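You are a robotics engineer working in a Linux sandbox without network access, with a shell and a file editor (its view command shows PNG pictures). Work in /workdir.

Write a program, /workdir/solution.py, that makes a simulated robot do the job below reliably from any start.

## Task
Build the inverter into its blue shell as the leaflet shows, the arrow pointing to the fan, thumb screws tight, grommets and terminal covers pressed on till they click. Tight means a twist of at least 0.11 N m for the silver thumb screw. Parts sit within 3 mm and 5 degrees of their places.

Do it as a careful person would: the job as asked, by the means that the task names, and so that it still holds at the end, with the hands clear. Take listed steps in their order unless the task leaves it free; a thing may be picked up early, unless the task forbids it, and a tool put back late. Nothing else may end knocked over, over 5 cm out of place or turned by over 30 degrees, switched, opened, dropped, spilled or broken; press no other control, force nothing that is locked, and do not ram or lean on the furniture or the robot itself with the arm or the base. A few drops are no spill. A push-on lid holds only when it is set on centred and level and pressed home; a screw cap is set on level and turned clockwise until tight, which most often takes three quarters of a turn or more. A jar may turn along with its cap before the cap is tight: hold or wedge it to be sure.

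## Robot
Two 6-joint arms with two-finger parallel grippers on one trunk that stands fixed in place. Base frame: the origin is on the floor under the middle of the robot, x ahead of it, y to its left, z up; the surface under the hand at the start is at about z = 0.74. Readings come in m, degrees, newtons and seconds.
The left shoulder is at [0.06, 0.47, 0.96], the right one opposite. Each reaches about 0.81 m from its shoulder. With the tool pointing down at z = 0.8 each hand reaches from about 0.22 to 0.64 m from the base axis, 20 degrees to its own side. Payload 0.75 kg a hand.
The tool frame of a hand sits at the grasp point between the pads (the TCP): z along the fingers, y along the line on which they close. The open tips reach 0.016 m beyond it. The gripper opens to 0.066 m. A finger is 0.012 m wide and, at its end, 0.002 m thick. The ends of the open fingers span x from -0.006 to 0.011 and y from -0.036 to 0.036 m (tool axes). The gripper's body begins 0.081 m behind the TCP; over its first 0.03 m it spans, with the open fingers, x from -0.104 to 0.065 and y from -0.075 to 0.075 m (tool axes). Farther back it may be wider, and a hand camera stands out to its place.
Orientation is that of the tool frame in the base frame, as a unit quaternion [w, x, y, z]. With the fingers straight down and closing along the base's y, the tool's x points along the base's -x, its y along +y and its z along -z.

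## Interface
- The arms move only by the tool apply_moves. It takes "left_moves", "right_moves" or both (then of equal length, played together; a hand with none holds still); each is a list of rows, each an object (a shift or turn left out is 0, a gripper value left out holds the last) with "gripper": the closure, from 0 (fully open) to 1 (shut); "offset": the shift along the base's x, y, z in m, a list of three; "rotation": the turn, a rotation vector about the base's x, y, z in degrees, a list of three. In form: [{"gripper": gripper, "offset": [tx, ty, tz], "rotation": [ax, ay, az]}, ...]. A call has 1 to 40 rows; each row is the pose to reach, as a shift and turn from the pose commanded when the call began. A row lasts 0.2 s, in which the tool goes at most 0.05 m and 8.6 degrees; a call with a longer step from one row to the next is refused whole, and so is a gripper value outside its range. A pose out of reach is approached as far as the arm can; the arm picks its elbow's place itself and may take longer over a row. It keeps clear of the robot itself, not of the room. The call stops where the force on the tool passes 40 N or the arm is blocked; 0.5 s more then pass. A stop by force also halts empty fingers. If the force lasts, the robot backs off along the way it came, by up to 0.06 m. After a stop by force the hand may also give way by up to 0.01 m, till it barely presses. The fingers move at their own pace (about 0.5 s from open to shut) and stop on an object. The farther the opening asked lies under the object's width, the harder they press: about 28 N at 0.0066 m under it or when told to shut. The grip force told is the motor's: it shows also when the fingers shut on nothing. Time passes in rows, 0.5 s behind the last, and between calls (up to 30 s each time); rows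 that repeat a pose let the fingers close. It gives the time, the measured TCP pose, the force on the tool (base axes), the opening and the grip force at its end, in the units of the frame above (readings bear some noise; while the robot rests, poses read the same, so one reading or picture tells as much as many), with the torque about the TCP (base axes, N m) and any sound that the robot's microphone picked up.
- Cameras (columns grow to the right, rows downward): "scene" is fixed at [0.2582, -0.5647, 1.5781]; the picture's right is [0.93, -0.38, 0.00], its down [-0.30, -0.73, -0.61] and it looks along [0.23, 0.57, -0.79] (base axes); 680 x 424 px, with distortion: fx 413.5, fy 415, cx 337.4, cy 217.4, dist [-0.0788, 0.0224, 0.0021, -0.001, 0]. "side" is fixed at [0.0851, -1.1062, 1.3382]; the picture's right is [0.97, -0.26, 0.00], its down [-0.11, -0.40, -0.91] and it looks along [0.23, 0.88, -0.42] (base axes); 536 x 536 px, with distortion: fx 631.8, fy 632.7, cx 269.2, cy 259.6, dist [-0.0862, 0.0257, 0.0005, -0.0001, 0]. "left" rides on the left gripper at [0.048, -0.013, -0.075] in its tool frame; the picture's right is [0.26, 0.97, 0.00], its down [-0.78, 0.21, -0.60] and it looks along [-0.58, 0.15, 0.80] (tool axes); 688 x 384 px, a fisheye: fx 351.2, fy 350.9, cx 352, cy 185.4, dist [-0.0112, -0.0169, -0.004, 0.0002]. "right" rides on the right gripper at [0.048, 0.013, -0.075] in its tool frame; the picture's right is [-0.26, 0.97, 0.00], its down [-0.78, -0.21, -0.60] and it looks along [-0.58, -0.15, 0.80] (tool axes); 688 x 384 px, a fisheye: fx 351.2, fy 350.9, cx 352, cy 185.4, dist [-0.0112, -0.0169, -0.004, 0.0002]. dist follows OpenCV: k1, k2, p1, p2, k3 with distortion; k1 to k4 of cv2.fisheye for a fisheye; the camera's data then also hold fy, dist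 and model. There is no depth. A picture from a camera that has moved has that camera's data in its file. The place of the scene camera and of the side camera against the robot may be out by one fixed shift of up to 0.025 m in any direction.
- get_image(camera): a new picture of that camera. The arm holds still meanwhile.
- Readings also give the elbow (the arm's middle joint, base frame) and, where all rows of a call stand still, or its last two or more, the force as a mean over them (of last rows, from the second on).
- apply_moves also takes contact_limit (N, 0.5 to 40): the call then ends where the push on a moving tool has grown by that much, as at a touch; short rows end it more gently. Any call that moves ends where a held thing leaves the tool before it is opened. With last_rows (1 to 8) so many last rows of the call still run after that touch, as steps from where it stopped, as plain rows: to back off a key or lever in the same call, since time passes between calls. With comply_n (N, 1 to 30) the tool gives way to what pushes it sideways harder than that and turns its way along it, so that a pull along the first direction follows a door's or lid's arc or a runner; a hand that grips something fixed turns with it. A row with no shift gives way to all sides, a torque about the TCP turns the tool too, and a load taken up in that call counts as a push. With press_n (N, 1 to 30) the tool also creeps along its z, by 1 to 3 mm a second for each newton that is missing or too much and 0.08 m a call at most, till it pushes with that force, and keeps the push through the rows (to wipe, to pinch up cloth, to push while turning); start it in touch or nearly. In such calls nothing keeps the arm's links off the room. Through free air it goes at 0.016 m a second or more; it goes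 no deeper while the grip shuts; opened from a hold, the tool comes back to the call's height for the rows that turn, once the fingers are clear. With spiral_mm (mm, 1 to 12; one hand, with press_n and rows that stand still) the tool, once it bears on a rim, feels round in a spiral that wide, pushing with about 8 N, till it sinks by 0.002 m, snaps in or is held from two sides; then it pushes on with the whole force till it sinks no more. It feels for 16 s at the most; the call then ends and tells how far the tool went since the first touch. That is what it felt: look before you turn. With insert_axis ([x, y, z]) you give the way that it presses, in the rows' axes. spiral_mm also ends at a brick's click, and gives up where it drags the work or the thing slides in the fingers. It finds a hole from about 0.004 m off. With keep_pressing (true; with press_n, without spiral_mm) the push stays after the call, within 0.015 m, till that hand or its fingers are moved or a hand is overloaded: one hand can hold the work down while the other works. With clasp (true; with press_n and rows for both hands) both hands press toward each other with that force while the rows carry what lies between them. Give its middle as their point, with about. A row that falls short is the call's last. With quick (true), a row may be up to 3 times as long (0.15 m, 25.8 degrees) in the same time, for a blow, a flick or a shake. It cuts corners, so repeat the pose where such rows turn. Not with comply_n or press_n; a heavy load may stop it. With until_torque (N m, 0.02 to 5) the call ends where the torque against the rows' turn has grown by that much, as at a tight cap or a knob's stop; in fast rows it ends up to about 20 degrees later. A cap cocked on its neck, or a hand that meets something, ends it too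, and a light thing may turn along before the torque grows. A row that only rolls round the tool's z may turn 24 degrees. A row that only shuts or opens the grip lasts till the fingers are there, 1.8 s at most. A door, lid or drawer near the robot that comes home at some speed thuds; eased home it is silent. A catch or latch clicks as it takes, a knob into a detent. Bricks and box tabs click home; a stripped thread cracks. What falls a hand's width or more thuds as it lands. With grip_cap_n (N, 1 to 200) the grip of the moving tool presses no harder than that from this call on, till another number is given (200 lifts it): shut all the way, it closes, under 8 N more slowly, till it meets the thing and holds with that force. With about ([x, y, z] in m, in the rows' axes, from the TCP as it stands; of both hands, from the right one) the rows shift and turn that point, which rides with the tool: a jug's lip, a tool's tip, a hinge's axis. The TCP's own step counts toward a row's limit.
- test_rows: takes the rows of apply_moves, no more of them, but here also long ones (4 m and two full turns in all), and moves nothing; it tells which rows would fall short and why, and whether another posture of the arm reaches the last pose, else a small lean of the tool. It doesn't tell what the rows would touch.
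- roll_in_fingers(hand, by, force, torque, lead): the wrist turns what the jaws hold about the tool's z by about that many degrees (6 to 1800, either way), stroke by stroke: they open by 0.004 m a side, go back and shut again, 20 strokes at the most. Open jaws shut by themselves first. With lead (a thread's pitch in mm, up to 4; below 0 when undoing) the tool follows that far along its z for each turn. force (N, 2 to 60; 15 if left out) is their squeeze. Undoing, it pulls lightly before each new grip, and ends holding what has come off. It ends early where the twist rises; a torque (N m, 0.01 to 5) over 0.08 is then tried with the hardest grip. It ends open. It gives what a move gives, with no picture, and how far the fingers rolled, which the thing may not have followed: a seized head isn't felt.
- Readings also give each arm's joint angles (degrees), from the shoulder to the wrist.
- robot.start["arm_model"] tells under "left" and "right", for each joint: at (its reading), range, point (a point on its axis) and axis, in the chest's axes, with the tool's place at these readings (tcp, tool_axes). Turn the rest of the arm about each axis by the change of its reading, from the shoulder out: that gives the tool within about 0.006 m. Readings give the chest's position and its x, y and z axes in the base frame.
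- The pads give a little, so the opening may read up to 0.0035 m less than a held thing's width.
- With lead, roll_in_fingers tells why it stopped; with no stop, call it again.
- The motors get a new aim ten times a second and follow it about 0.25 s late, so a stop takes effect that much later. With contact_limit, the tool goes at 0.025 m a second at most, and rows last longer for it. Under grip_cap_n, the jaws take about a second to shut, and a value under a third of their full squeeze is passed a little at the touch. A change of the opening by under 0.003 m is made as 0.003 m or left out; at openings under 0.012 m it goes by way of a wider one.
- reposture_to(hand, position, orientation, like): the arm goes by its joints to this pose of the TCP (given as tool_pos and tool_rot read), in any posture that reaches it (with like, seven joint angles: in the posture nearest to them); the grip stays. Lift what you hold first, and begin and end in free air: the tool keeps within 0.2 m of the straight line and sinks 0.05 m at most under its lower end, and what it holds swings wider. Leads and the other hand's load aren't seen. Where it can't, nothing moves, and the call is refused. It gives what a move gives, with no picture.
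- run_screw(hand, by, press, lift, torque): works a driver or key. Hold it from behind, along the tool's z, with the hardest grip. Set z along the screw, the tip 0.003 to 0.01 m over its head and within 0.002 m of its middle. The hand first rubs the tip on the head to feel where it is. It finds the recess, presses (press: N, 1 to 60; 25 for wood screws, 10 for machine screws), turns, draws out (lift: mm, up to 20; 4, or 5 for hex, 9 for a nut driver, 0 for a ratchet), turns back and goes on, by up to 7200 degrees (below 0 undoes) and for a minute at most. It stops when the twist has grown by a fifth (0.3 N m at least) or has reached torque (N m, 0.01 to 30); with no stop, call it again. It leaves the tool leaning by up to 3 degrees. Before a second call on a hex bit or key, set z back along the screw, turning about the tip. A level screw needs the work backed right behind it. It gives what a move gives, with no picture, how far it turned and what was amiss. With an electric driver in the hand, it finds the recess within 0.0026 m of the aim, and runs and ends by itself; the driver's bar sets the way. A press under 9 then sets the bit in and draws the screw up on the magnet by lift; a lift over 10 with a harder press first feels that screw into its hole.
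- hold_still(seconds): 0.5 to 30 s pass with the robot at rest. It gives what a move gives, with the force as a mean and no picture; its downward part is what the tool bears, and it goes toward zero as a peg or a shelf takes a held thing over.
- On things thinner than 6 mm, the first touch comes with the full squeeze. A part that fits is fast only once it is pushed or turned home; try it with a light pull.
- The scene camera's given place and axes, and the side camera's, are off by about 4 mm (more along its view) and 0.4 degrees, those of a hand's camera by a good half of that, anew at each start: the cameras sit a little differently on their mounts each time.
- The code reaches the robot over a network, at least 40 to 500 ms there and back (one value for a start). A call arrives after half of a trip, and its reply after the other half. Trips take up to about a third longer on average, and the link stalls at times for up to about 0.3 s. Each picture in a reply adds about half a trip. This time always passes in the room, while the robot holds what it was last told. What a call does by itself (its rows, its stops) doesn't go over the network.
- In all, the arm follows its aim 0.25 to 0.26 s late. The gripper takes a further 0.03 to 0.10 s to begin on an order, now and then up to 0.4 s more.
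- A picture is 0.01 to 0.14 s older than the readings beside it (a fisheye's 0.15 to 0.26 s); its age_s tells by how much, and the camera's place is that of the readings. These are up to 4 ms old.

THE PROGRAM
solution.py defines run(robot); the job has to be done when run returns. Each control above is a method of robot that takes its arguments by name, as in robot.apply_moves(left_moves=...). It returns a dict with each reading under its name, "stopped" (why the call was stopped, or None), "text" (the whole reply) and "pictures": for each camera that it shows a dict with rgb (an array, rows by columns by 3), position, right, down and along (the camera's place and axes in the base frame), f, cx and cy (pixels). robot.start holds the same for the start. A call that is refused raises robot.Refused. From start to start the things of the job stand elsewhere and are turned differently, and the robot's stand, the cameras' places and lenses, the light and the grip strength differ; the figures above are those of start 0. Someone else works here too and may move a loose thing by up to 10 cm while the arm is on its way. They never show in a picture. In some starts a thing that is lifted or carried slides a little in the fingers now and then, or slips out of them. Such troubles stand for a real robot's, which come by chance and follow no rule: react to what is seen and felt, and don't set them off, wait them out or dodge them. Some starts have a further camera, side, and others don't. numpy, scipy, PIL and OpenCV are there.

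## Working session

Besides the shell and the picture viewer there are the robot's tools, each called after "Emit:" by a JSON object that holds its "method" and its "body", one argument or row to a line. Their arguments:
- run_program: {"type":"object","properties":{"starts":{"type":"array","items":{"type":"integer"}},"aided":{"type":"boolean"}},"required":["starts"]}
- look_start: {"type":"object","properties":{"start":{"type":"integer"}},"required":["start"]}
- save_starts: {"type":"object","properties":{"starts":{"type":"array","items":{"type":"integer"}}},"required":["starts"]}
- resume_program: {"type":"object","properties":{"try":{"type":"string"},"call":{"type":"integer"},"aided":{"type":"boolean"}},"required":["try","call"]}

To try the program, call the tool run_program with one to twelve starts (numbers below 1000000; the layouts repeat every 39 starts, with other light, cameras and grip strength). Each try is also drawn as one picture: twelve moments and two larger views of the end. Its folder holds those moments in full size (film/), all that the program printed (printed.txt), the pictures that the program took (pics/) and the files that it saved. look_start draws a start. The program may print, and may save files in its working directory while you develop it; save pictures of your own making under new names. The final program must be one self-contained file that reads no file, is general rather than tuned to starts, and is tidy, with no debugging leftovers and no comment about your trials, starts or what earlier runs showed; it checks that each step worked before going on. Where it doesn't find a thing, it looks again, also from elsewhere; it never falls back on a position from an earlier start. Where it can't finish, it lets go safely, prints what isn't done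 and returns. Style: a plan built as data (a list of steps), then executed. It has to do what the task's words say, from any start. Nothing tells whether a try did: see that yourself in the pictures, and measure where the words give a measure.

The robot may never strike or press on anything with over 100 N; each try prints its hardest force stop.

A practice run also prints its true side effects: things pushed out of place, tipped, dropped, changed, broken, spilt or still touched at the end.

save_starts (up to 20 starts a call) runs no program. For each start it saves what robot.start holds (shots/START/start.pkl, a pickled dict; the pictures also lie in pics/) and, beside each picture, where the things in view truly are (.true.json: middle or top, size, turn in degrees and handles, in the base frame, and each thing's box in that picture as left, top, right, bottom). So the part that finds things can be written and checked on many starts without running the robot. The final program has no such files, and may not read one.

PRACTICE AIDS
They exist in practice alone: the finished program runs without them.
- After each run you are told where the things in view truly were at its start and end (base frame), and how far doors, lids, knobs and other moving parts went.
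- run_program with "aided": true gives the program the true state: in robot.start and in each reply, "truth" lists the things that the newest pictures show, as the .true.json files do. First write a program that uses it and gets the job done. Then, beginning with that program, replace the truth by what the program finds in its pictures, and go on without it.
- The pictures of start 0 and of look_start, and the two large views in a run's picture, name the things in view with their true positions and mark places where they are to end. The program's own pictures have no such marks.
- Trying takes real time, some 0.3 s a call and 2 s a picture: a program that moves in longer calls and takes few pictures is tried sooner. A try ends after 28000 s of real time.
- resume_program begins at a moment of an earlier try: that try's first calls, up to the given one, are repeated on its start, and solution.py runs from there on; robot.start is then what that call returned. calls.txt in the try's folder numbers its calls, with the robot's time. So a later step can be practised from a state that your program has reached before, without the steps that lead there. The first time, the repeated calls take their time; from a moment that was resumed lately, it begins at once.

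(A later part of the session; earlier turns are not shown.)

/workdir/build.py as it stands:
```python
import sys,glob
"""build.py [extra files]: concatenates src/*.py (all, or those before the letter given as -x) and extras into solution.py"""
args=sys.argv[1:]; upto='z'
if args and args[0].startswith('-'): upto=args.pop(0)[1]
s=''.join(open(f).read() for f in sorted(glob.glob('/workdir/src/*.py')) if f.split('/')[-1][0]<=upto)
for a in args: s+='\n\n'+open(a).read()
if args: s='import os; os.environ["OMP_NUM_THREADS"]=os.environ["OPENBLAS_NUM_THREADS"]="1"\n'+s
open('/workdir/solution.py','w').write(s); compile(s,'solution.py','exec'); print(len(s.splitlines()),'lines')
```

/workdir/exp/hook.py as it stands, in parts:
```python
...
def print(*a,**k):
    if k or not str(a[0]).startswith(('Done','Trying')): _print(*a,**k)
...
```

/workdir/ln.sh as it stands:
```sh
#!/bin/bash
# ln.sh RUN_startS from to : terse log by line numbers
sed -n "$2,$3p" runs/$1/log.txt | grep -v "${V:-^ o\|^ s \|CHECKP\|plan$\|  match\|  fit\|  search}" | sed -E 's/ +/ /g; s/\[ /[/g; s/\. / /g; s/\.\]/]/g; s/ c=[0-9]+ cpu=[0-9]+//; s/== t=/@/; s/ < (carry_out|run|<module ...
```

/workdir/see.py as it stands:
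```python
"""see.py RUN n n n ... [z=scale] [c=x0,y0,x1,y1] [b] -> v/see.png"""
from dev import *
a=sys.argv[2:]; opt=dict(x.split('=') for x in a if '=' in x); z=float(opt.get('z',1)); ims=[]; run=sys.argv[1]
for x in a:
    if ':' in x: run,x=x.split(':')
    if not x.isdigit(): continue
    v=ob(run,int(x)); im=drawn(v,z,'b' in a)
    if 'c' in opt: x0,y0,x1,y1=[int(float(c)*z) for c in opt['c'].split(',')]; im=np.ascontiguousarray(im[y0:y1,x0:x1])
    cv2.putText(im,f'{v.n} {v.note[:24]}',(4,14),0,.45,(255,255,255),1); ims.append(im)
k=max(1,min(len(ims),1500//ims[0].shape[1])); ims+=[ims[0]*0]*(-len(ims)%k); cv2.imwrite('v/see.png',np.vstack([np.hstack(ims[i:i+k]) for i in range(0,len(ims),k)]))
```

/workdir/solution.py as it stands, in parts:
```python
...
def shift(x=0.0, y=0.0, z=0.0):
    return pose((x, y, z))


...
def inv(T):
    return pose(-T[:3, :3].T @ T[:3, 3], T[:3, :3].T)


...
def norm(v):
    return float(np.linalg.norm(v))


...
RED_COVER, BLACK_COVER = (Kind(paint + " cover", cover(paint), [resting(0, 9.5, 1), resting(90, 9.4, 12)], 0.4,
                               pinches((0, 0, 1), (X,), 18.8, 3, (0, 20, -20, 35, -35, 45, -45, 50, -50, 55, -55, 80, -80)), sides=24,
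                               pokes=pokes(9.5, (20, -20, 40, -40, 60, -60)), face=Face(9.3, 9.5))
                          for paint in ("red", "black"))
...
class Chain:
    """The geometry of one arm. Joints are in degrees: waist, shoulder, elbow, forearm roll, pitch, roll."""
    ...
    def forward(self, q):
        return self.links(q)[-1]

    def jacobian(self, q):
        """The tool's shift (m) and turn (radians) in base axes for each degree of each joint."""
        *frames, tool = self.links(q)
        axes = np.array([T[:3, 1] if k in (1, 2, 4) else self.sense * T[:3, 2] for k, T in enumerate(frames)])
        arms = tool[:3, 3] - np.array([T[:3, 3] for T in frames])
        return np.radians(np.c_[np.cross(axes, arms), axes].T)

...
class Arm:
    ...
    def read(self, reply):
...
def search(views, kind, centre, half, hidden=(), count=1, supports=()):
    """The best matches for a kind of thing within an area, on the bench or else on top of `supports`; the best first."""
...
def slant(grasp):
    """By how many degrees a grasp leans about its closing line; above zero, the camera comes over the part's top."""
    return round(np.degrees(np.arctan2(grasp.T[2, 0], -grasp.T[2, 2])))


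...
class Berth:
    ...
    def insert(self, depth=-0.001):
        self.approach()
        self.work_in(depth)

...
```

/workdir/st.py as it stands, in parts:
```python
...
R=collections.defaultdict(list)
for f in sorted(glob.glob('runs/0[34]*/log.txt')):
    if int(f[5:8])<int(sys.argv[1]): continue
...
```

```bash
cd /workdir && cat src/e_parts.py | sed -n 1,266p
```

```text
# ---------------------------------------------------------------- the hand (tool frame, mm)

FINGER_TRAVEL = 66.0


def finger(side, gap, drawn=True):
    corners = [(9, 0, 16), (-0.9, 0, 16), (9, 1.8, 16), (-0.9, 1.8, 16),
               (20, 4.9, -40), (-19.7, 4.9, -40), (21.6, 21, -40), (-5, 21, -40)]
    return Solid([(x, side * (gap / 2 + y), z) for x, y, z in corners], "black", crease=179, drawn=drawn)


def knuckle(side, gap):
    y = side * (gap / 2 + np.array([6.0, 25.0]))
    root = [(x, side * (gap / 2 + b), z) for x, b, z in
            [(20, 4.9, -38), (-19.5, 4.7, -38), (21.6, 20.6, -38), (-5, 21, -38),
             (23, 6, -55), (-26, 6, -55), (23, 27, -55), (-8, 27, -55),
             (24, 7, -81), (-26, 8, -81), (24, 33, -81), (-8, 33, -81)]]
    return [Solid(root, "black", drawn=False),
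            lathe((23, 0, -54), [(y[0], 8.5), (y[1], 9.8)], "black", axis=1, sides=12, drawn=False)]


@cache
def fingers(gap):
    """The two fingers at an opening in mm."""
    return Shape([finger(1, gap), finger(-1, gap)] + knuckle(1, gap) + knuckle(-1, gap), 1.0)


HAND_BODY = Shape([box((-35, 35), (-80, 80), (-115, -76), "black"), box((25, 70), (-30, 30), (-105, -65), "black"),
                   box((-110, -30), (-30, 30), (-145, -88), "black"), box((-48, 48), (-45, 45), (-245, -115), "black")], 5.0)
HAND_BULK = np.array([(-0.11, 0, -0.116, 1), (0.05, 0, -0.085, 1), (0, 0.06, -0.095, 1), (0, -0.06, -0.095, 1), (0, 0, -0.22, 1)]).T
DECK = Shape([box((-100, 189), (-700, 700), (768, 830), "black")]
             + [lathe((60, y, 0), [(830, 110), (905, 110), (1000, 70)], "black", sides=8) for y in (470, -470)], 10.0)


# ---------------------------------------------------------------- the parts (own frames, mm)

CORNERS = list(itertools.product((1, -1), repeat=2))


def lower_shell():
    """Origin under the middle; the arrow lies on the flange at -y and points to -x."""
    solids = [box((-118, 118), (-46, 46), (0, 2), "blue"), box((-48.1, 8.3), (-68.1, -51.8), (8.5, 8.6), "yellow")]
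    for a in (1, -1):
        solids += [box((-118, 118), (a * 43, a * 46), (0, 29.6), "blue"), box((-95, 95), (a * 46, a * 72), (0, 8.5), "blue"),
                   box((-85, 85), (a * 36.2, a * 43), (0, 4.9), "blue"), box((a * 85, a * 87.7), (-43, 43), (0, 10.1), "blue")]
    for a, b in CORNERS:
        solids += [lathe((a * 101, b * 37.5, 0), [(2, 4.27), (58.8, 4.27)], "any", sides=12),
                   lathe((a * 101, b * 37.5, 0), [(58.8, 4.27), (59, 4.27)], "brass", sides=12),
                   lathe((a * 101, b * 37.5, 0), [(59, 2.0), (59.1, 2.0)], "any", sides=12),
                   lathe((a * 70, b * 61, 0), [(8.5, 4.0), (8.6, 4.0)], "any", sides=12),
                   box((a * 115.5, a * 118), (b * 39.9, b * 43), (0, 29.6), "blue"),
                   box((a * 107.7, a * 110.3), (b * 39.9, b * 43), (0, 29.6), "blue")]
    return Shape(solids, 2.0)


def upper_shell():
    solids = [box((-118, 118), (-46, 46), (28.9, 30.9), "blue")]
    solids += [box((-118, 118), (a * 43, a * 46), (0, 28.9), "blue") for a in (1, -1)]
    solids += [box((-73, 73), (y - 0.8, y + 0.8), (30.9, 42), "blue") for y in (-20, -12, -4, 4, 12, 20)]
    solids += [lathe((a * 101, b * 37.5, 0), [(30.9, 2.6), (31, 2.6)], "any", sides=12) for a, b in CORNERS]
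    return Shape(solids, 2.0)


def fan_end():
    """Origin in the middle of the plate's lower edge; +y is inward, the red terminal at +x."""
    solids = [box((-42.5, 42.5), (-1, 1), (0, 55), "black"), box((-19.4, 19.4), (1, 14.4), (5, 42.3), "black"),
              lathe((0, 0, 22), [(-2.2, 18), (-1, 18)], "any", axis=1, sides=12, drawn=False)]
    for x, paint in ((27.1, "red"), (-27.1, "black")):
        solids += [lathe((x, 0, 42), [(-1, 7.1), (-22.5, 6.8), (-24, 5.3)], paint, axis=1, sides=16, crease=60),
                   lathe((x, 0, 42), [(1, 4.3), (8.8, 4.3)], "brass", axis=1, sides=8, crease=60)]
    return Shape(solids, 1.5)


def outlet_end():
    """Origin in the middle of the plate's lower edge; +y is inward."""
    return Shape([box((-42.5, 42.5), (-1, 1), (0, 55), "black"), box((-33.1, 20.1), (-5.5, -1), (2.7, 49.1), "black"),
                  box((-30.8, -9.4), (1, 18.6), (5.3, 45.9), "black"), box((-3.7, 17.6), (1, 18.6), (5.3, 45.9), "black"),
                  box((22.6, 30), (-4.4, -1), (28.5, 45.4), "red"), box((22.1, 30.5), (1, 5.9), (28.5, 45.4), "black")], 1.5)


def circuit_board():
    """Origin on the bench under the middle; the heat sink is at -x, +y."""
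    solids = [box((-84, 84), (-41.1, 41.1), (1.5, 3.1), "green"), box((-54.9, 10.9), (18.85, 40.8), (27.3, 47.5), "white"),
              box((-54.9, 10.9), (18.85, 22), (3.1, 27.3), "white", drawn=False),
              box((-44.4, -0.7), (-10.3, 4), (47.1, 47.4), "yellow"), box((-44.1, -1), (-10.3, 4), (3.1, 47.1), "black", drawn=False),
              box((-44.4, -44.1), (-10.3, 4), (7, 47.4), "yellow"), box((-1, -0.7), (-10.3, 4), (7, 47.4), "yellow"),
              box((-35.4, -9.7), (-17.3, 12), (10, 39.4), "any", drawn=False), box((16, 74), (-41, -36), (3.1, 22), "any", drawn=False),
              lathe((74.5, -15.7, 21.9), [(-7.4, 14.2), (-3.4, 18.2), (3.4, 18.2), (7.4, 14.2)], "copper", axis=0, sides=14, crease=90),
              box((55.7, 78.9), (5, 13.8), (3.1, 23.4), "red")]
    for x, y, radius, top in ((4, -31.1, 7, 38.3), (-66.3, -17.5, 5.7, 29.5), (-66.3, -0.2, 5.7, 29.5)):
        solids += [lathe((x, y, 0), [(3.1, radius + 0.6), (top - 0.1, radius + 0.6)], "black", sides=12, drawn=False),
                   lathe((x, y, 0), [(top - 0.1, radius), (top, radius)], "white", sides=12)]
    return Shape(solids, 2.0)


def liner():
    return Shape([box((-83.5, 83.5), (-34, 34), (0, 1), "pale")]
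                 + [box((-83.5, 83.5), (a * 33.2, a * 34), (1, 4), "pale") for a in (1, -1)], 2.0)


def pad():
    return Shape([box((-30, 30), (-10, 10), (-1.5, 1.5), "pink")], 1.5)


def grommet():
    """Origin in the middle of the head, the peg along -z. So it is with the screw and the covers."""
    return Shape([lathe((0, 0, 0), [(-4.3, 7.5), (4.3, 7.5)], "black"), lathe((0, 0, 0), [(-12.7, 3.6), (-4.3, 3.6)], "black", sides=12),
                  lathe((0, 0, 0), [(4.3, 3.05), (4.5, 3.05)], "brass", sides=16)], 1.0)


def screw():
    return Shape([lathe((0, 0, 0), [(-4.5, 7.4), (4.5, 7.4)], "silver"), lathe((0, 0, 0), [(-7.5, 3.5), (-4.5, 3.5)], "silver", sides=12),
                  lathe((0, 0, 0), [(-17.5, 1.5), (-7.5, 1.5)], "silver", sides=12)], 0.7)


def cover(paint):
    return Shape([lathe((0, 0, 0), [(-9.5, 9.4), (9.5, 9.4)], paint)], 1.0)


# ---------------------------------------------------------------- what else is on the bench

def strip():
    """The wooden strip along x, with four small holes and four large ones."""
    return Shape([box((-136, 136), (-13, 13), (0, 14), "wood")]
                 + [lathe((x, 0, 0), [(14, r), (14.1, r)], "any", sides=12) for x, r in STRIP_HOLES], 3.0)


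STRIP_HOLES = [(x, 4.5 if x > 0 else 2.5) for x in range(-119, 120, 34)]


def rack():
    """The rack in which the two ends stand, along x, at y = 37.5 and -37.5."""
    return Shape([box((-48, 48), (-67, 67), (0, 3), "wood")]
                 + [box((a * 40.5, a * 46), (b * 32.5, b * 42.5), (3, 16), "wood") for a, b in CORNERS], 3.0)


def stand():
    """The stand of the liner (at y = -35) and the pad (at y = 50)."""
    return Shape([box((-50, 50), (-70, 70), (0, 3), "wood"), box((-44, 44), (-55, -15), (3, 15), "wood", drawn=False)]
                 + [box((a * 12, a * 20), (44, 56), (3, 16), "wood") for a in (1, -1)], 3.0)


def leaflet():
    """The room that the leaflet takes up. Origin in the middle of its foot; it leans back towards +x."""
    return Shape([Solid([(x, y, z) for x, z in ((-10, 0), (140, 270), (200, 0)) for y in (-232, 232)], "any")], 8.0)


# ---------------------------------------------------------------- how things may rest and be held

Rest = namedtuple("Rest", "T lying turns rise lean")  # turns: yaws worth trying; rise, lean: doubt in mm, degrees
Grasp = namedtuple("Grasp", "T width opening cost")  # T: the tool's pose on the part; width (0: unknown), opening in mm
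PINCH = np.array([4, 0, 16]) * MM  # the middle of the fingertips' ends, in the tool frame
TILTS = (0, 15, -15, 30, -30)


@dataclass(eq=False)
class Kind:
    """A sort of thing. It is put down in its first rest; a match counts from the score `sure`, a fit from the cover `least`.

    It looks the same from `sides` sides about its z, and with `faces` = 2 also upside down.
    `marks` (some places, their half width, their paint) tell one end from the other where the outline does not.
    `face` is all that can be trusted of a shiny thing seen end on, whose sides mirror what is round it.
    `fallen` are further rests, into which it gets only by a fall.
    """
    name: str
    shape: Shape
    rests: list
    sure: float
    grasps: list = ()
    count: int = 1
    sides: int = 1
    faces: int = 1
    marks: tuple = None
    pokes: list = ()
    least: float = 0.4
    face: Face = None
    fallen: tuple = ()

    @property
    def small(self):
        return self.shape.radius < 0.02

    @property
    def rise(self):
        """How far it is lifted straight up before it may go another way."""
        return 0.014 if self.small else 0.028

    @cached_property
    def rough_grasps(self):
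        """Grasps across a round thing that lies on its side, in any direction. They are only good for putting it elsewhere."""
        grasps = []
        for angle, aside in itertools.product(range(0, 360, 15), (0, 3, -3)):
            closing, across = turn(Z, angle)[:3, :2].T
            centre = 0 if abs(closing[1]) < 0.75 else -self.shape.middle[2] / MM
            grasps += pinches(centre * Y + aside * across, (closing,), 0, 5, (0, 25, -25, 42, -42, 55, -55),
                              self.shape.radius * 1.7 / MM + abs(centre) + 2, abs(aside) / 6, True)
        return [g._replace(T=turn(X, -90) @ g.T) for g in grasps]

    def alike(self, T, lying=False):
        """The poses in which it looks as it does in T. A round thing that lies is held by its level diameter only."""
        return np.vstack([spins(T @ turn(X, 180 * k), 2 if lying and self.small else self.sides) for k in range(self.faces)])


def resting(tip, height, turns, rise=0.3, lean=0.15):
    return Rest(shift(z=height * MM) @ turn(X, tip), 30 < tip < 150, turns, rise, lean)


def pinches(point, closings, width, depth, tilts=TILTS, spare=12, cost=0.0, shallow=False):
    """Grasps of a spot `width` mm across, at tilts about the closing line, the fingertips `depth` mm past the spot.

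    With `shallow`, no corner of a tilted fingertip goes deeper than that.
    """
    grasps = []
    for y, tilt in itertools.product(closings, tilts):
        past = (depth - 5 * abs(np.sin(np.radians(tilt)))) / np.cos(np.radians(tilt)) if shallow else depth
        T = pose(np.array(point) * MM, np.c_[np.cross(y, -Z), y, -Z]) @ turn(Y, tilt) @ pose(past * MM * Z - PINCH)
        grasps.append(Grasp(T, width, min(width + spare, FINGER_TRAVEL), cost))
    return grasps


def pokes(top, tilts):
    """Poses in which the shut fingertips bear on the middle of a round part's end, `top` mm up its z."""
    ways = [turn(X, 180) @ turn(axis, tilt) for tilt in tilts for axis in (X, Y) if (axis is Y or 0 < tilt <= 60)]
    return [Grasp(shift(z=top * MM) @ R @ pose(np.sign(R[2, :3].round(3)) * (5, 1.8, 0) * MM - PINCH), 0, 0, 0) for R in ways]


def plate_pinches(y, width, height):
    return pinches((0, y, height), (Y, -Y), width, 0, (0, 10, -10, 20, -20, 30, -30, 40, -40), 14)


def wall_pinches(x, y, cost):
    return pinches((x, y, 29.6), (Y, -Y), 3, 17, cost=cost)


TWIRL = Grasp(turn(X, 180) @ shift(-0.0013, 0, -0.0108), 14.8, 28, 0)  # a thumb screw from above, on the axis of the wrist
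LOWER = Kind("lower shell", lower_shell(), [resting(0, 0, 44)], 0.35,
             wall_pinches(0, 44.5, 0) + wall_pinches(0, -44.5, 0) + wall_pinches(-27, -44.5, 0.3) + wall_pinches(36, 44.5, 0.5),
             marks=([(-20, -60, 8.6)], 14, "yellow"))
UPPER = Kind("upper shell", upper_shell(), [resting(0, 0, 44)], 0.35, pinches((0, 0, 42), (Y,), 41.6, 8, spare=14), sides=2)
BOARD = Kind("circuit board", circuit_board(), [resting(0, 0, 36)], 0.1, pinches((-22.5, -3.2, 47.4), (X, -X), 43.7, 17), least=0.25)
LINER = Kind("liner", liner(), [resting(0, 0, 36, 6, 0.5), resting(0, 16, 36, 6, 0.5)], 0.4,
             [g for x in (0, -30, 30) for tilt in (0, 15, -15)
              for g in pinches((x, 33.6, 4), (Y, -Y), 0.8, 3.5, (tilt,), 11, abs(x) / 60 + abs(tilt) / 10, True)], sides=2)
PAD = Kind("thermal pad", pad(),
           [resting(0, 1.5, 24, 3, 6), resting(0, 17.5, 24, 2, 3), resting(45, 11, 24, 3, 12), resting(80, 13, 24, 3, 12)], 0.25,
           pinches((0, 0, 1.5), (Y,), 20, 3.4, shallow=True)
           + pinches((0, 0, 0), (X,), 60, 1.2, TILTS + (45, -45), cost=1.0, shallow=True)
           + pinches((0, 0, 0), (X,), 60, 2, (60, -60, 75, -75, 90, -90), cost=2.0), sides=2, faces=2)
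FAN = Kind("fan end", fan_end(), [resting(0, 3, 24, 1, 2)], 0.35, plate_pinches(6.1, 16.6, 30), least=0.3)
OUTLET = Kind("outlet end", outlet_end(), [resting(0, 3, 24, 1, 2)], 0.3, plate_pinches(6.55, 24.1, 32), least=0.3)
GROMMET = Kind("grommet", grommet(), [resting(0, 12.7, 1, 2.5, 1), resting(80, 7.5, 16, 1.5, 15)], 0.3,
               pinches((0, 0, 0), (X,), 15, 3, TILTS + (45, -45, 60, -60, 80, -80, 110, -110, 135, -135), 10), count=4, sides=24,
               pokes=pokes(4.3, (0, 20, -20, 35, -35)), fallen=(resting(180, 4.3, 1),))
SCREW = Kind("thumb screw", screw(), [resting(90, 7.4, 24, 0.3, 1), resting(0, 21, 1, 0.7, 4), resting(90, 21.4, 24, 0.5, 5)], 0.42,
             pinches((0, 0, 0), (X,), 14.8, 3, (20, 35, -35, 45, -45, 55, -55, 70, -70, 90, -90, 110, -110, 125, -125, 140, -140), 10)
             + pinches((0, 0, 0), (X,), 14.8, 3, (0,), 10, cost=0.8),
             count=4, sides=24, least=0.3, face=Face(7.15, 4.5))
RED_COVER, BLACK_COVER = (Kind(paint + " cover", cover(paint), [resting(0, 9.5, 1), resting(90, 9.4, 12)], 0.4,
                               pinches((0, 0, 1), (X,), 18.8, 3, (0, 20, -20, 35, -35, 45, -45, 50, -50, 55, -55, 80, -80)), sides=24,
                               pokes=pokes(9.5, (20, -20, 40, -40, 60, -60)), face=Face(9.3, 9.5))
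                          for paint in ("red", "black"))
STRIP = Kind("strip", strip(), [resting(0, 0, 72)], 0.3, marks=([(x, 0, 14) for x, _ in STRIP_HOLES[:4]], 5, "wood"))
RACK = Kind("rack", rack(), [resting(0, 0, 36)], 0.1)
STAND = Kind("stand", stand(), [resting(0, 0, 36)], 0.1)
```

```bash
cd /workdir && cat src/m_stance.py src/f_arm.py; sed -n 1,60p src/i_cell.py
```

```text
# ---------------------------------------------------------------- choosing where the case stands

Move = namedtuple("Move", "cost sweep leg")  # sweep: the poses that the case passes through on this leg
UPPER_SEAT = shift(z=0.03)
FIN_GRASPS = [g._replace(T=UPPER_SEAT @ g.T) for x in (0, -45, 45)
              for g in pinches((x, 0, 42), (Y, -Y), 41.6, 8, (0, 22, -22, 42, -42), 14, abs(x) / 150)]
WALL_GRASPS = [g for x, y in ((-27, -44.5), (36, 44.5), (42, 44.5))
               for g in pinches((x, y, 29.6), (Y, -Y), 3, 12, (0, 22, -22, 42, -42), cost=abs(x) / 150)]
NEVER = 50.0  # the cost of what cannot be done


def levelled(T):
    return flat(T[0, 3], T[1, 3], heading(T[:3, 0]))


def free_seats(cell, step):
    return [seat for seat in step.seats if not any(t.seat is seat for t in cell.things)]


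def loose(cell, kind):
    return [t for t in cell.all(kind) if t.seat is None]


def built_before(kind):
    """The shapes and poses that make up the case when the turn of a kind of part comes."""
    steps = itertools.takewhile(lambda step: step.kind is not kind, PLAN)
    return [(LOWER.shape, np.eye(4))] + [(step.kind.shape, seat) for step in steps for seat in step.seats]


def finishing(cell, step, poses):
    """What it costs to make a step's part fast in each of many poses."""
    if step.finish is None:
        return np.zeros(len(poses))
    return np.min([reach_costs(cell, [step.finish], poses @ spin) for spin in spins(np.eye(4), 3)], axis=(0, 2, 3))


def tightness(clearance):
    return np.where(clearance < 0.008, np.inf, np.maximum(0, 1 - clearance / 0.025))


def strides(A, B):
    """How much of a move it is from each of many poses on the bench to another."""
    turned = np.arccos(np.clip((A[..., :2, 0] * B[..., :2, 0]).sum(axis=-1), -1, 1))
    return np.hypot(np.linalg.norm((A - B)[..., :2, 3], axis=-1) / 0.2, turned)


class Slides:
    """The ways of dragging the case, as a graph with a node for each stance and for each grasp that is within reach there."""

    def __init__(self, poses, neighbours, cost, hindrance):
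        self.count = count = len(poses)
        usable = (cost < 3.5) & np.isfinite(hindrance)[:, None]
        stance, column = np.nonzero(usable)
        self.stance, self.column = np.r_[np.arange(count), stance], np.r_[np.full(count, -1), column]
        node = count - 1 + np.cumsum(usable).reshape(usable.shape)
        (a, b), source = neighbours, len(self.stance)
        pair, k = np.nonzero(usable[a] & usable[b])
        toll = strides(poses[a], poses[b])[pair] * (1 + 0.6 * cost[a[pair], k] + 0.3 * hindrance[a[pair]])
        edges = [(node[a[pair], k], node[b[pair], k], toll), (stance, node[usable], cost[usable] / 2),
                 (node[usable], stance, 2 + cost[usable] / 2), (np.full(count, source), np.arange(count), np.ones(count))]
        start, end, weight = map(np.concatenate, zip(*edges))
        self.graph = coo_matrix((weight + 1e-6, (start, end)), (source + 1,) * 2).tocsr()

    def costs(self, prices):
        """The least cost from each stance, given a price for ending at each."""
        self.graph.data[-self.count:] = prices + 1e-6
        far, self.next = dijkstra(self.graph, indices=len(self.stance), return_predecessors=True, limit=prices.min() + 2 * NEVER)
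        return far[:self.count]

    def first_leg(self):
        """The arm and grasp, and the stances, of the first leg from the last stance under the latest prices."""
        nodes = [self.next[self.count - 1]]
        while nodes[-1] >= self.count:
            nodes.append(self.next[nodes[-1]])
        return self.column[nodes[0]], self.stance[nodes[:-1]]


class Stances:
    """The poses in which the case has room on the bench, and what the steps of the job cost in each.

    `barred` lists steps with poses of the case in which there turned out to be no way to do them.
    """

    def __init__(self, cell):
        self.cell, self.tables, self.barred = cell, {}, []
        grid = np.arange(0.3, 0.66, 0.01), np.arange(-0.36, 0.37, 0.02), np.arange(0, 360, 15)
        poses = level_poses(*grid)
        clearance = Floor([(t.shape, t.pose) for t in cell.things if not t.kind.grasps and not t.lost] + cell.bounds).clearance(LOWER.shape, poses)
        free = np.isfinite(tightness(clearance))
        self.grid, self.tight = poses[free], tightness(clearance[free])
        index = np.where(free, np.cumsum(free) - 1, -1).reshape([len(g) for g in grid])
        index = np.pad(index, ((1, 1), (1, 1), (0, 0)), constant_values=-1)
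        ways = [way for way in itertools.product((-1, 0, 1), repeat=3) if 0 < np.abs(way).sum() < 3]
        pairs = np.hstack([(index.ravel(), np.roll(index, way, (0, 1, 2)).ravel()) for way in ways])
        self.neighbours = pairs[:, (pairs >= 0).all(axis=0)]
        self.handles = {closed: [g._replace(cost=g.cost + c) for g in grasps
                                 if (c := crowding(g, np.eye(4), built_before(RED_COVER if closed else UPPER))) < 2]
                        for closed, grasps in ((False, WALL_GRASPS), (True, FIN_GRASPS))}

    def table(self, key, costs):
        """Costs at all stances and, in a last row, where the case stands now."""
        if key not in self.tables:
            self.tables[key] = costs(self.grid)
        return np.vstack([self.tables[key], costs(self.poses[-1:])])

    def grasping(self, grasps):
        return self.table(id(grasps), lambda poses: reach_costs(self.cell, grasps, poses).reshape(len(poses), -1))

    def filling(self, step, seat):
        """What filling a seat costs at each stance, for each arm and grasp."""
        def costs(poses):
            cost = np.full((len(poses), 2, len(step.kind.grasps)), np.inf)
            for at, k, snug in step.fitting[id(seat)]:
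                stops = [at] + [at @ shift(z=step.entry.heights[0] + step.entry.hover)] * step.steadied
                reach = np.max([reach_costs(self.cell, [step.kind.grasps[k]], poses @ stop)[..., 0] for stop in stops], axis=0)
                cost[..., k] = np.minimum(cost[..., k], snug + reach)
            return cost + finishing(self.cell, step, poses @ seat)[:, None, None]

        steadying = self.grasping(FIN_GRASPS).reshape(len(self.poses), 2, -1).min(axis=2)[:, ::-1, None] / 2 if step.steadied else 0
        return self.table(id(seat), costs) + steadying

    def move(self, steps, stuck):
        """The move of the case that best serves the steps to come, or None if it had better stay.

        The steps are gone through backwards, to find what the rest of the job costs from each stance, later moves included.
        """
        cell, case, here = self.cell, self.cell.one(LOWER), len(self.grid)
        self.poses = np.vstack([self.grid, levelled(case.pose)[None]])
        near = np.flatnonzero(strides(self.grid, self.poses[here]) < 0.25)
        neighbours = np.hstack([self.neighbours, (near, np.full(len(near), here))])
        later, hindrance, handles, radius = 0, np.r_[self.tight, 0], self.handles[True], np.r_[np.full(here, 0.3), 0.12]
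        for step in steps[::-1]:
            parts, seats = loose(cell, step.kind), free_seats(cell, step)
            barred = sum((NEVER * (strides(self.poses, T) < radius) for failed, T in self.barred if failed is step), 0 * radius)
            for part in parts:
                if part in stuck:
                    hindrance[:-1] += np.where(under(part.middle[None], self.grid, 0.015)[:, 0], np.inf, 0)
                    barred += NEVER * in_the_way(cell, part.middle[None], self.poses)[:, 0]
                elif part.kind.small:
                    hindrance[:-1] += 1.5 * in_the_way(cell, part.middle[None], self.grid)[:, 0]
                elif part.parent is None:
                    hindrance[:-1] += tightness(Floor([(part.shape, part.pose)]).clearance(LOWER.shape, self.grid))
            handles = {UPPER: self.handles[False], BOARD: LOWER.grasps}.get(step.kind, handles)
            grip = self.grasping(handles)
            slides = None if handles is LOWER.grasps else Slides(self.poses, neighbours, grip, hindrance)
            held = Relay(cell, parts, resting_sites(cell, parts)).holds(vetted=step is steps[0])
            costs = [np.minimum((self.filling(step, seat) + held).min(axis=(1, 2)), NEVER) for seat in seats]
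            onward = {(): later}
            for left in (c for n in range(len(seats)) for c in itertools.combinations(range(len(seats)), n + 1)):
                value = np.min([costs[k] + onward[tuple(j for j in left if j != k)] for k in left], axis=0) + barred * (len(left) == 1)
                prices = value + hindrance
                moving = slides.costs(prices) if slides else 2 + grip.min(axis=1) + (prices + grip.min(axis=1)).min()
                if step.kind is SCREW and len(left) == len(step.seats):
                    moving = moving + 15  # the upper shell is not fast yet
                later = onward[left] = np.minimum(value, moving)
        if moving[here] > value[here] - 0.3:
            return None
        if slides is None:
            move = self.lift(prices[:-1])
            return move if move and move.cost < value[here] else None
        column, path = slides.first_leg()
        arm, k = divmod(column, len(handles))
        site = Site(self.poses[path[-1]], 0, cell.bench, None, LOWER.rests[0])
        return Move(moving[here], self.poses[path], Leg(case, cell.arms[arm], handles[k], self.poses[here], site, site.T))

    def lift(self, prices):
        """The best way to carry the case to a stance."""
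        cell, case = self.cell, self.cell.one(LOWER)
        best = np.argsort(prices + self.grasping(LOWER.grasps)[:-1].min(axis=1))[:400]
        sites = resting_sites(cell, [case])
        goals = [Site(T, np.inf, cell.bench, FLAT_ENTRY, LOWER.rests[0]) for T in self.grid[best]]
        cost, legs = Relay(cell, [case], sites + goals).way(np.r_[np.full(len(sites), np.inf), prices[best] + 1.2])
        return Move(cost, np.array([leg.place for leg in legs]), legs[0]) if legs else None


# ---------------------------------------------------------------- the arms

UPPER_ARM, FOREARM, WRIST = np.hypot(0.3, 0.06), 0.3, 0.2
CROOK = np.degrees(np.arctan2(0.06, 0.3))
JOINT_RANGE = np.array([[-60, -90, 14, -150, 8, -163], [120, 68.5, 165, 150, 118, 163]])
POINTING_DOWN = turn(Y, 180)


class Chain:
    """The geometry of one arm. Joints are in degrees: waist, shoulder, elbow, forearm roll, pitch, roll."""

    def __init__(self, side):
        self.sense = 1 if side == "right" else -1
        self.shoulder = np.array([0.06, -0.47 * self.sense, 0.96])

    def links(self, q):
        """The frames just after each joint, and last the tool's."""
        frames = [pose(self.shoulder) @ turn(Z, self.sense * q[0])]
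        for length, axis, angle in ((0, Y, q[1] + CROOK), (UPPER_ARM, Y, q[2] - CROOK), (FOREARM, Z, self.sense * q[3]),
                                    (0, Y, q[4]), (0, Z, self.sense * q[5]), (WRIST, Z, 0)):
            frames.append(frames[-1] @ shift(z=length) @ turn(axis, angle))
        return frames

    def forward(self, q):
        return self.links(q)[-1]

    def jacobian(self, q):
        """The tool's shift (m) and turn (radians) in base axes for each degree of each joint."""
        *frames, tool = self.links(q)
        axes = np.array([T[:3, 1] if k in (1, 2, 4) else self.sense * T[:3, 2] for k, T in enumerate(frames)])
        arms = tool[:3, 3] - np.array([T[:3, 3] for T in frames])
        return np.radians(np.c_[np.cross(axes, arms), axes].T)

    def inverse(self, T):
        """The joints for a pose, or for each of many; NaN where it is out of reach."""
        x, y, z = np.moveaxis(T[..., :3, 3] - WRIST * T[..., :3, 2] - self.shoulder, -1, 0)
        span = np.sqrt(x * x + y * y + z * z)
        span = np.where((span > 0.1) & (span < UPPER_ARM + FOREARM), span, np.nan)
        waist = np.arctan2(y, x)
        lean = np.arctan2(np.hypot(x, y), z) - np.arccos((UPPER_ARM ** 2 + span ** 2 - FOREARM ** 2) / (2 * UPPER_ARM * span))
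        bend = np.pi - np.arccos((UPPER_ARM ** 2 + FOREARM ** 2 - span ** 2) / (2 * UPPER_ARM * FOREARM))
        rx, ry, rz = np.moveaxis(T[..., :3, :3], (-2, -1), (0, 1))
        rx, ry = np.cos(waist) * rx + np.sin(waist) * ry, np.cos(waist) * ry - np.sin(waist) * rx
        rx, rz = np.cos(lean + bend) * rx - np.sin(lean + bend) * rz, np.cos(lean + bend) * rz + np.sin(lean + bend) * rx
        q = np.degrees(np.stack([self.sense * waist, lean, bend, self.sense * np.arctan2(ry[2], rx[2]),
                                 np.arccos(np.clip(rz[2], -1, 1)), self.sense * np.arctan2(rz[1], -rz[0])], -1))
        q += (0, -CROOK, CROOK, 0, 0, 0)
        return np.where(((q >= JOINT_RANGE[0]) & (q <= JOINT_RANGE[1])).all(axis=-1, keepdims=True), q, np.nan)


def lag(chain, q):
    """By how many degrees weight leaves each joint off its aim, and by how many friction holds it back."""
    _, shoulder, elbow, wrist, _, _, tool = (np.hypot(*(T[:2, 3] - chain.shoulder[:2])) for T in chain.links(q))
    upper, fore, hand = elbow - shoulder, wrist - elbow, tool - wrist
    return (np.array([0, 0.27 + 3.15 * upper + 2.25 * fore + 0.6 * hand, 1.3 * fore - 0.1, 0, 0, 0]),
            np.array([0.19, 0.6 + 1.7 * upper + 0.95 * fore + 0.6 * hand, 0.38 + 0.35 * fore, 0.29, 0.32, 0.27]))


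# ---------------------------------------------------------------- the robot at its bench

EASY = np.array([30, 10, 80, 0, 80, 0])
PARKED = np.array([8, -14, 121, 0, 73, 0])
JOINT_SPARE = np.array([5, 2.5, 10, 15, 5, 12])
SLIP = carried(pose(PINCH), doubt([2.5, 0.3, 2.5], [1, 8, 1]))  # how a held part may slide, in the tool frame
GAZES = np.array([turn(Z, b) @ turn(Y, 180 - s) @ turn(Z, r) for s in (8, 20, 32, 44) for b in range(0, 360, 20) for r in range(0, 360, 20)])


def hand(gap):
    return [(fingers(round(gap)), np.eye(4)), (HAND_BODY, np.eye(4))]


def room(pieces, T, scenery, far=0.01):
    """How far the pieces (shapes and their poses in a frame at T) keep from the scenery, up to `far`."""
    for (shape, own), (other, there) in itertools.product(pieces, scenery):
        if far > -0.01:
            far = min(far, separation(shape, T @ own, other, there, max(far, 0.0)))
    return far


def headroom(pieces, T):
    """How far the pieces keep above the bench."""
    return min(apply(T @ own, shape.corners)[:, 2].min() for shape, own in pieces) - TABLE


def effort(arm, T):
    """How much harder than at ease it is for an arm to work at each of many tool poses; infinite where it cannot.

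    Poses like those at which its work has lately been `spoilt` count as harder.
    """
    q = arm.joints_for_all(T)
    _, shoulder, elbow, twisted, pitch, roll = np.moveaxis(q, -1, 0)
    inside = ((q > JOINT_RANGE[0] + JOINT_SPARE) & (q < JOINT_RANGE[1] - JOINT_SPARE)).all(axis=-1)
    over = np.maximum(0, [(shoulder - 56) / 8, (shoulder - 63) / 1.2, (58 - elbow) / 15, np.minimum((48 - elbow) / 4, 3.5),
                          (elbow - 145) / 15, (35 - pitch) / 18, (pitch - 105) / 12, (abs(twisted) - 45) / 45, (abs(roll) - 130) / 25])
    on_deck = ((T[..., 0, :] @ HAND_BULK < 0.22) & (T[..., 2, :] @ HAND_BULK < 0.885)).any(axis=-1)
    failed = sum(1.5 * np.exp(-(((T - S)[..., :2, 1:] / (0.2, 0.2, 0.02)) ** 2).sum(axis=(-1, -2))) for S in arm.spoilt)
    return np.where(inside & (T[..., 2, 2] < -0.35) & ~on_deck, (over ** 2).sum(axis=0) + failed, np.inf)


def spaced(arm, stops):
    """Joints in steps of one row along straight runs between the stops, easing off at both ends."""
    stops = np.array(stops)
    fine = np.vstack([np.linspace(a, b, 8, endpoint=False) for a, b in zip(stops, stops[1:])] + [stops[-1]])
    poses = [arm.chain.forward(q) for q in fine]
    rows = np.cumsum([0] + [max(np.divide(gap_between(a, b), (0.035, 7.0))) + 1e-6 for a, b in zip(poses, poses[1:])])
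    marks = np.linspace(0, rows[-1], int(rows[-1]) + 2)[1:]
    marks = np.r_[marks[0] / 3, marks[:-1], marks[-1] - marks[0] * np.array([0.45, 0.15, 0])]
    return list(np.array([np.interp(marks, rows, column) for column in fine.T]).T)


class Cell:
    """The arms, the things, and the ways of the hands between them."""

    def __init__(self, robot):
        self.robot, self.belief, self.things = robot, Belief(), []
        self.bench = Frame(self.belief, None, np.eye(4), doubt(0, 0))
```

```bash
cd /workdir && python build.py >/dev/null && cat > /tmp/cov.py <<'E'
import re,glob,sys
import numpy as np
sys.path.insert(0,'/workdir')
from solution import *
np.set_printoptions(linewidth=200,precision=1,suppress=True)
def vec(s): return np.array([float(x) for x in s.split()])
for f in sorted(glob.glob('runs/0[34]*/log.txt')):
    L=open(f).read().split('\n'); tilt=None
    for i,l in enumerate(L):
        m=re.search(r'take (red|blk)\S* .* (left|right) tilt (-?\d+)',l)
        if m: side,tilt=m[2],int(m[3])
        m=re.search(r'bring (red|blk) to seat \[(.*?)\] q \[(.*?)\]',l)
        if m and tilt is not None:
            q=vec(m[3]); ch=Chain(side); T=ch.forward(q)
            g=[g for g in RED_COVER.grasps if slant(g)==tilt]
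            if not g: continue
            spot=inv(g[0].T)@shift(z=-0.0095); S=T@spot
            J=ch.jacobian(q); Jp=J[:3]+np.cross(J[3:].T,(S-T)[:3,3]).T; Jl=S[:3,:3].T@Jp
            al=np.abs(Jl[2]/np.linalg.norm(Jl,axis=0))
            ent=[];pr=[]
            for k in L[i+1:i+120]:
                if k.startswith('== ') and 'take low' not in k: break
                if 'entered' in k: v=vec(re.search(r'\[(.*?)\]',k)[1]); ent.append(f'{np.hypot(*v[:2]):.1f}@{v[2]:.0f}')
                if k.startswith('  press'): pr.append(k.split()[-2].split(':')[-1]+k.split()[-1][0])
            print(f[5:16].replace('start',''),m[1],side[0],tilt,q.round().astype(int),'al',(al[:5]*100).round().astype(int),'lev',(np.abs(Jl[2,:5])*1e3).round(1),' '.join(ent),'|',' '.join(pr))
E
python /tmp/cov.py | sed 's/  */ /g' | tail -60
```

```text
035_0/ red l 35 [ 10 45 96 66 71 -120] al [88 8 9 49 29] lev [7.1 0.7 0.6 1.8 1.1] 0.1@15 | 10.5F
035_0/ red l 35 [ 10 45 96 66 70 -120] al [88 8 9 49 28] lev [7.2 0.6 0.6 1.8 1.1] 0.3@16 | 14.1F
035_0/ blk l 35 [ 12 50 80 60 72 -110] al [90 3 7 53 19] lev [8.1 0.3 0.5 2. 0.7] 1.4@14 | -4.1T
035_1/ red l 35 [ 20 37 127 111 62 -130] al [32 40 71 43 36] lev [2.5 3.1 5.1 1.5 1.4] 2.6@16 | -5.2F
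035_1/ red l 45 [ 23 31 121 86 49 76] al [49 93 69 68 17] lev [3.7 7. 5.4 2. 0.6] 6.4@13 | 7.7F
035_1/ blk l 45 [ 17 34 113 78 52 82] al [46 94 74 69 10] lev [3.7 7.5 5.6 2.1 0.4] 3.7@14 | -3.3F
035_12 red r 45 [ 24 42 92 57 56 -121] al [90 4 10 60 36] lev [8. 0.4 0.8 1.9 1.4] 0.5@15 | -2.8T
035_12 blk r 45 [24 41 97 54 64 68] al [12 99 65 65 26] lev [1. 7.9 4.7 2.2 1. ] 1.4@16 | -1.9T
035_2/ red r 45 [19 43 88 53 58 63] al [ 4 94 56 62 32] lev [0.4 8.6 4.3 2. 1.2] 1.6@15 | -0.9T
035_2/ blk r 45 [20 41 93 49 65 74] al [ 7 99 68 67 20] lev [0.5 8.1 4.9 2.3 0.8] 1.0@14 | -2.1T
035_6/ red r 45 [ 76 50 78 -74 48 110] al [69 30 47 65 24] lev [7.4 3.2 3.7 1.9 0.9] 3.1@14 | -5.9F
035_6/ red r 80 [ 61 48 68 1 46 -136] al [70 53 70 66 71] lev [7.3 5.8 5.8 1.8 2.7] 1.6@16 | 1.1T
035_6/ blk r 45 [ 76 56 62 -54 50 88] al [70 15 35 70 3] lev [7.9 1.7 2.8 2. 0.1] | 
035_6/ blk r 45 [ 74 50 75 -64 33 108] al [70 16 39 66 22] lev [7.9 1.9 3.3 1.4 0.8] | 
035_6/ blk r 45 [ 78 65 44 -52 66 72] al [70 15 32 66 22] lev [7.9 1.7 2.3 2.3 0.8] 4.9@15 | 2.8T
035_8/ red r 45 [ 20 50 75 49 65 -111] al [93 0 4 65 24] lev [8.8 0. 0.3 2.3 0.9] 1.5@13 | -3.1T
035_8/ blk r 45 [ 20 41 93 54 59 -121] al [93 1 5 60 35] lev [7.9 0.1 0.3 2. 1.4] 1.2@14 | -0.9F
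035_8/ blk r 35 [ 18 49 84 56 74 -109] al [92 4 0 53 19] lev [7.8 0.3 0. 2. 0.7] 1.1@15 | 12.8F
035_9/ red r 45 [ 24 44 84 58 61 -117] al [90 9 13 62 31] lev [8.4 0.8 0.9 2.1 1.2] 1.3@14 | -0.5T
035_9/ blk r 45 [23 43 90 54 68 72] al [16 99 70 66 22] lev [1.3 8.3 4.9 2.4 0.8] 0.5@14 | -0.2T
037_2/ red r -45 [20 48 78 49 64 65] al [94 2 0 60 28] lev [8.8 0.2 0. 2.1 1.1] 0.6@16 | -0.1T
037_2/ blk r -45 [20 39 95 52 57 58] al [93 4 1 56 35] lev [7.8 0.3 0.1 1.8 1.4] 1.4@14 | -1.3T
038_2/ red r -45 [19 52 68 47 68 68] al [96 4 3 62 25] lev [9.3 0.4 0.2 2.2 1. ] 0.9@15 | -1.7T
038_2/ blk r -45 [19 43 87 50 61 60] al [95 5 3 57 33] lev [8.3 0.4 0.2 2. 1.3] 1.8@14 | -1.3T
040_12 red r 45 [ 16 37 101 54 61 -110] al [86 4 14 65 24] lev [6.7 0.3 1. 2.2 0.9] 1.0@14 | -1.6T
040_12 blk r -45 [ 16 32 115 60 56 60] al [82 7 16 57 34] lev [5.8 0.5 1.2 1.9 1.3] 1.2@14 | -0.6T
040_14 red r 45 [ 21 40 94 54 50 -118] al [89 3 9 61 33] lev [7.9 0.3 0.7 1.8 1.3] 1.8@13 | -1.1T
040_14 blk r 45 [ 22 39 98 50 58 -107] al [87 3 10 66 21] lev [6.9 0.3 0.8 2.2 0.8] 1.9@14 | -5.6T
040_21 red r 45 [ 69 51 70 -49 48 92] al [75 6 28 70 2] lev [8. 0.6 2.3 2. 0.1] 3.2@14 | -17.1F
040_21 red r 45 [ 69 50 71 -49 47 91] al [74 6 29 70 1] lev [7.9 0.7 2.3 2. 0.1] 3.0@14 | -79.1F
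040_25 red r -45 [ 67 57 60 -50 43 -117] al [45 16 45 61 30] lev [5.3 1.9 3.7 1.6 1.2] 3.5@15 | 6.8T
040_25 blk r 45 [ 67 57 58 -39 34 63] al [48 14 43 63 31] lev [5.7 1.7 3.7 1.4 1.2] 5.9@14 | -48.4F
040_25 blk r 45 [ 69 54 65 -45 34 72] al [51 15 45 67 22] lev [6. 1.8 3.8 1.4 0.8] 9.3@12 | -0.6F
040_25 blk l 35 [ 68 52 76 -50 84 113] al [98 9 17 52 22] lev [8.2 0.7 1.1 2. 0.8] | 
040_25 blk r 45 [ 68 54 63 -42 35 68] al [51 13 43 65 26] lev [6. 1.6 3.6 1.4 1. ] 3.8@15 | -1.8T
040_3/ red r -50 [20 47 78 48 62 70] al [93 5 9 68 25] lev [8.8 0.5 0.7 2.3 1. ] 1.8@14 | -0.2T
040_3/ blk r -45 [19 40 95 59 58 56] al [91 6 9 55 37] lev [7.8 0.5 0.7 1.8 1.4] 1.5@14 | -2.3F
040_37 red l -35 [11 45 93 63 66 45] al [94 2 5 38 38] lev [8. 0.2 0.3 1.3 1.5] | 
040_37 red l 35 [ 12 49 84 57 75 -115] al [94 2 4 51 24] lev [7.9 0.2 0.2 1.9 0.9] | 
040_37 red l -45 [14 56 69 47 87 86] al [94 3 2 67 5] lev [7.9 0.2 0.1 2.6 0.2] | 
040_37 red l -55 [ 19 34 105 61 40 41] al [94 3 7 49 59] lev [8. 0.3 0.5 1.3 2.3] | 
040_37 red l 35 [ 12 63 61 55 97 -83] al [94 0 2 56 7] lev [7.9 0. 0.1 2.2 0.3] | 
040_37 red l -55 [17 46 80 39 72 79] al [94 4 5 77 16] lev [8. 0.3 0.4 2.8 0.6] | 
040_37 blk l 45 [ 17 51 72 49 65 -113] al [95 1 1 64 27] lev [9.1 0.1 0.1 2.2 1.1] | 
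040_37 blk l 80 [ 27 45 70 10 63 -82] al [96 6 16 97 13] lev [8.9 0.5 1.2 3.2 0.5] | 
040_37 blk l -80 [25 45 72 13 62 95] al [96 9 17 97 8] lev [8.9 0.9 1.3 3.2 0.3] | 
040_37 blk l 80 [ 29 37 88 7 39 -82] al [95 5 18 97 14] lev [8.9 0.5 1.5 2.3 0.5] | 
040_7/ red r -45 [19 44 89 53 65 75] al [87 5 14 64 18] lev [7.4 0.4 1. 2.3 0.7] 1.5@14 | -6.7T
040_7/ blk r -45 [ 20 37 104 56 60 68] al [84 6 16 61 26] lev [6.5 0.5 1.2 2.1 1. ] 1.2@15 | -1.2T
```

```bash
cd /workdir && n=$(grep -n "bring red to seat" runs/040_start21/log.txt | head -1 | cut -d: -f1); V="CHECKP\|plan$\|  match\|  fit\|  search" W=210 ./ln.sh 040_start21 $n $((n+32))
```

```text
@4135 bring red to seat [371.5 62.2 785.5] q [68.8 51.2 70.2 -48.9 47.6 91.7]
 o426 r red:0.88/0.2 low:0.43/3.9 rack:0.79/2.8 scr2:0.48/3.1 gro1:0.63/3.7 | fan:0.12(113)
@4144 take low[491 122 776] y15 t0 left tilt 0 w 41.6 q [37.8 49.9 56.7 3.7 72 52.6]
 o427 l low:0.91/0.2 stand:0.96/0.6 scr1:0.98/0.4 scr3:0.92/0.3 | gro3:0.53(19)
 o428 l low:0.88/0.3 stand:0.98/0.5 scr1:0.46/0.3 scr3:0.60/0.3 | 
 s n=3 left=0.95 [0.3 0 0.8 0.2 0 0.2]
 shut 41.8 [0.2 0 0.9 0.2 0 0.2] low[491 122 776] y15 t0 true[493 118 769] y14 t0
 o429 r red:0.95/0.0 low:0.46/1.1 rack:0.81/0.9 scr2:0.53/1.0 | fan:0.10(107) gro1:0.50(20)
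 s n=3 left=1.01 [2.7 -0.4 2.6 0.1 -0.6 -0.6]
 o430 r red:0.93/0.0 low:0.42/0.1 rack:0.84/0.4 scr2:0.53/0.1 | fan:0.12(95) gro1:0.26(19)
 s n=0 left=0.93 [2.6 -0.4 2.7 0.2 -0.6 -0.6]
 entered 0.017 [-3.2 -0.3 14.2 0.4 0.1 -0.6] F [0.5 0.7 -1 ] gap 18.0
 o431 r red:0.88/0.0 low:0.60/0.2 rack:0.81/0.3 | fan:0.16(88) scr2:0.38(117)
 sunk True [-3.3 -0.3 14.3 0.5 0.1 -0.6] F [0.5 0.7 -1 ] gap 18.0
 !! 4192.2 stopped in row 3 (right hand)
 TROUBLE ('the right hand was stopped in row 3 (right hand)',) @ play < spy < push < press < push_on
 press 25 11/11:13.2 15/15:5.7 11/13:-12.4 -4/7:-17.1 False
@4204 poke red
@4214 take low[491 121 776] y15 t0 left tilt 0 w 41.6 q [37.8 50 56.4 3.6 72.2 52.6]
 o432 l low:0.86/1.2 stand:0.94/1.0 scr1:1.00/2.1 scr3:0.88/1.7 | gro3:0.50(22)
 o433 l low:0.87/0.5 stand:0.96/0.4 scr1:0.55/0.4 scr3:0.59/0.4 | 
 s n=1 left=0.90 [-0.6 0.9 0.3 0.3 -0.2 -0.1]
 shut 41.8 [-0.8 0.3 0.3 0.2 -0.2 -0.2] low[491 121 776] y15 t0 true[492 118 769] y15 t0
 o434 r low:0.62/5.1 rack:0.77/2.7 | fan:0.09(67) gro1:0.33(24)
 TROUBLE ('the red cover is not where it was',) @ sight < poke < press_home
 o435 l low:0.87/3.1 strip:0.67/1.1 fan:0.93/3.7 scr0:1.00/4.2 scr1:1.00/3.7 gro2:0.77/2.7 gro3:0.77/3.8 | 
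@4249 seek red
 o436 l low:0.88/0.5 strip:0.68/0.4 rack:0.61/0.5 fan:0.55/0.6 scr0:0.88/0.6 scr2:1.00/0.6 gro2:0.93/0.6 | gro1:0.45(20)
 o437 l low:0.93/0.5 strip:0.66/0.5 fan:0.98/0.5 scr0:1.00/0.5 scr2:1.00/0.5 gro0:0.84/0.6 gro2:0.81/0.5 | gro1:0.38(24)
```

```bash
cd /workdir && python see.py 040_start21 426 430 431 434 z=1.0 2>&1 | tail -3
```

```text
(no output)
```

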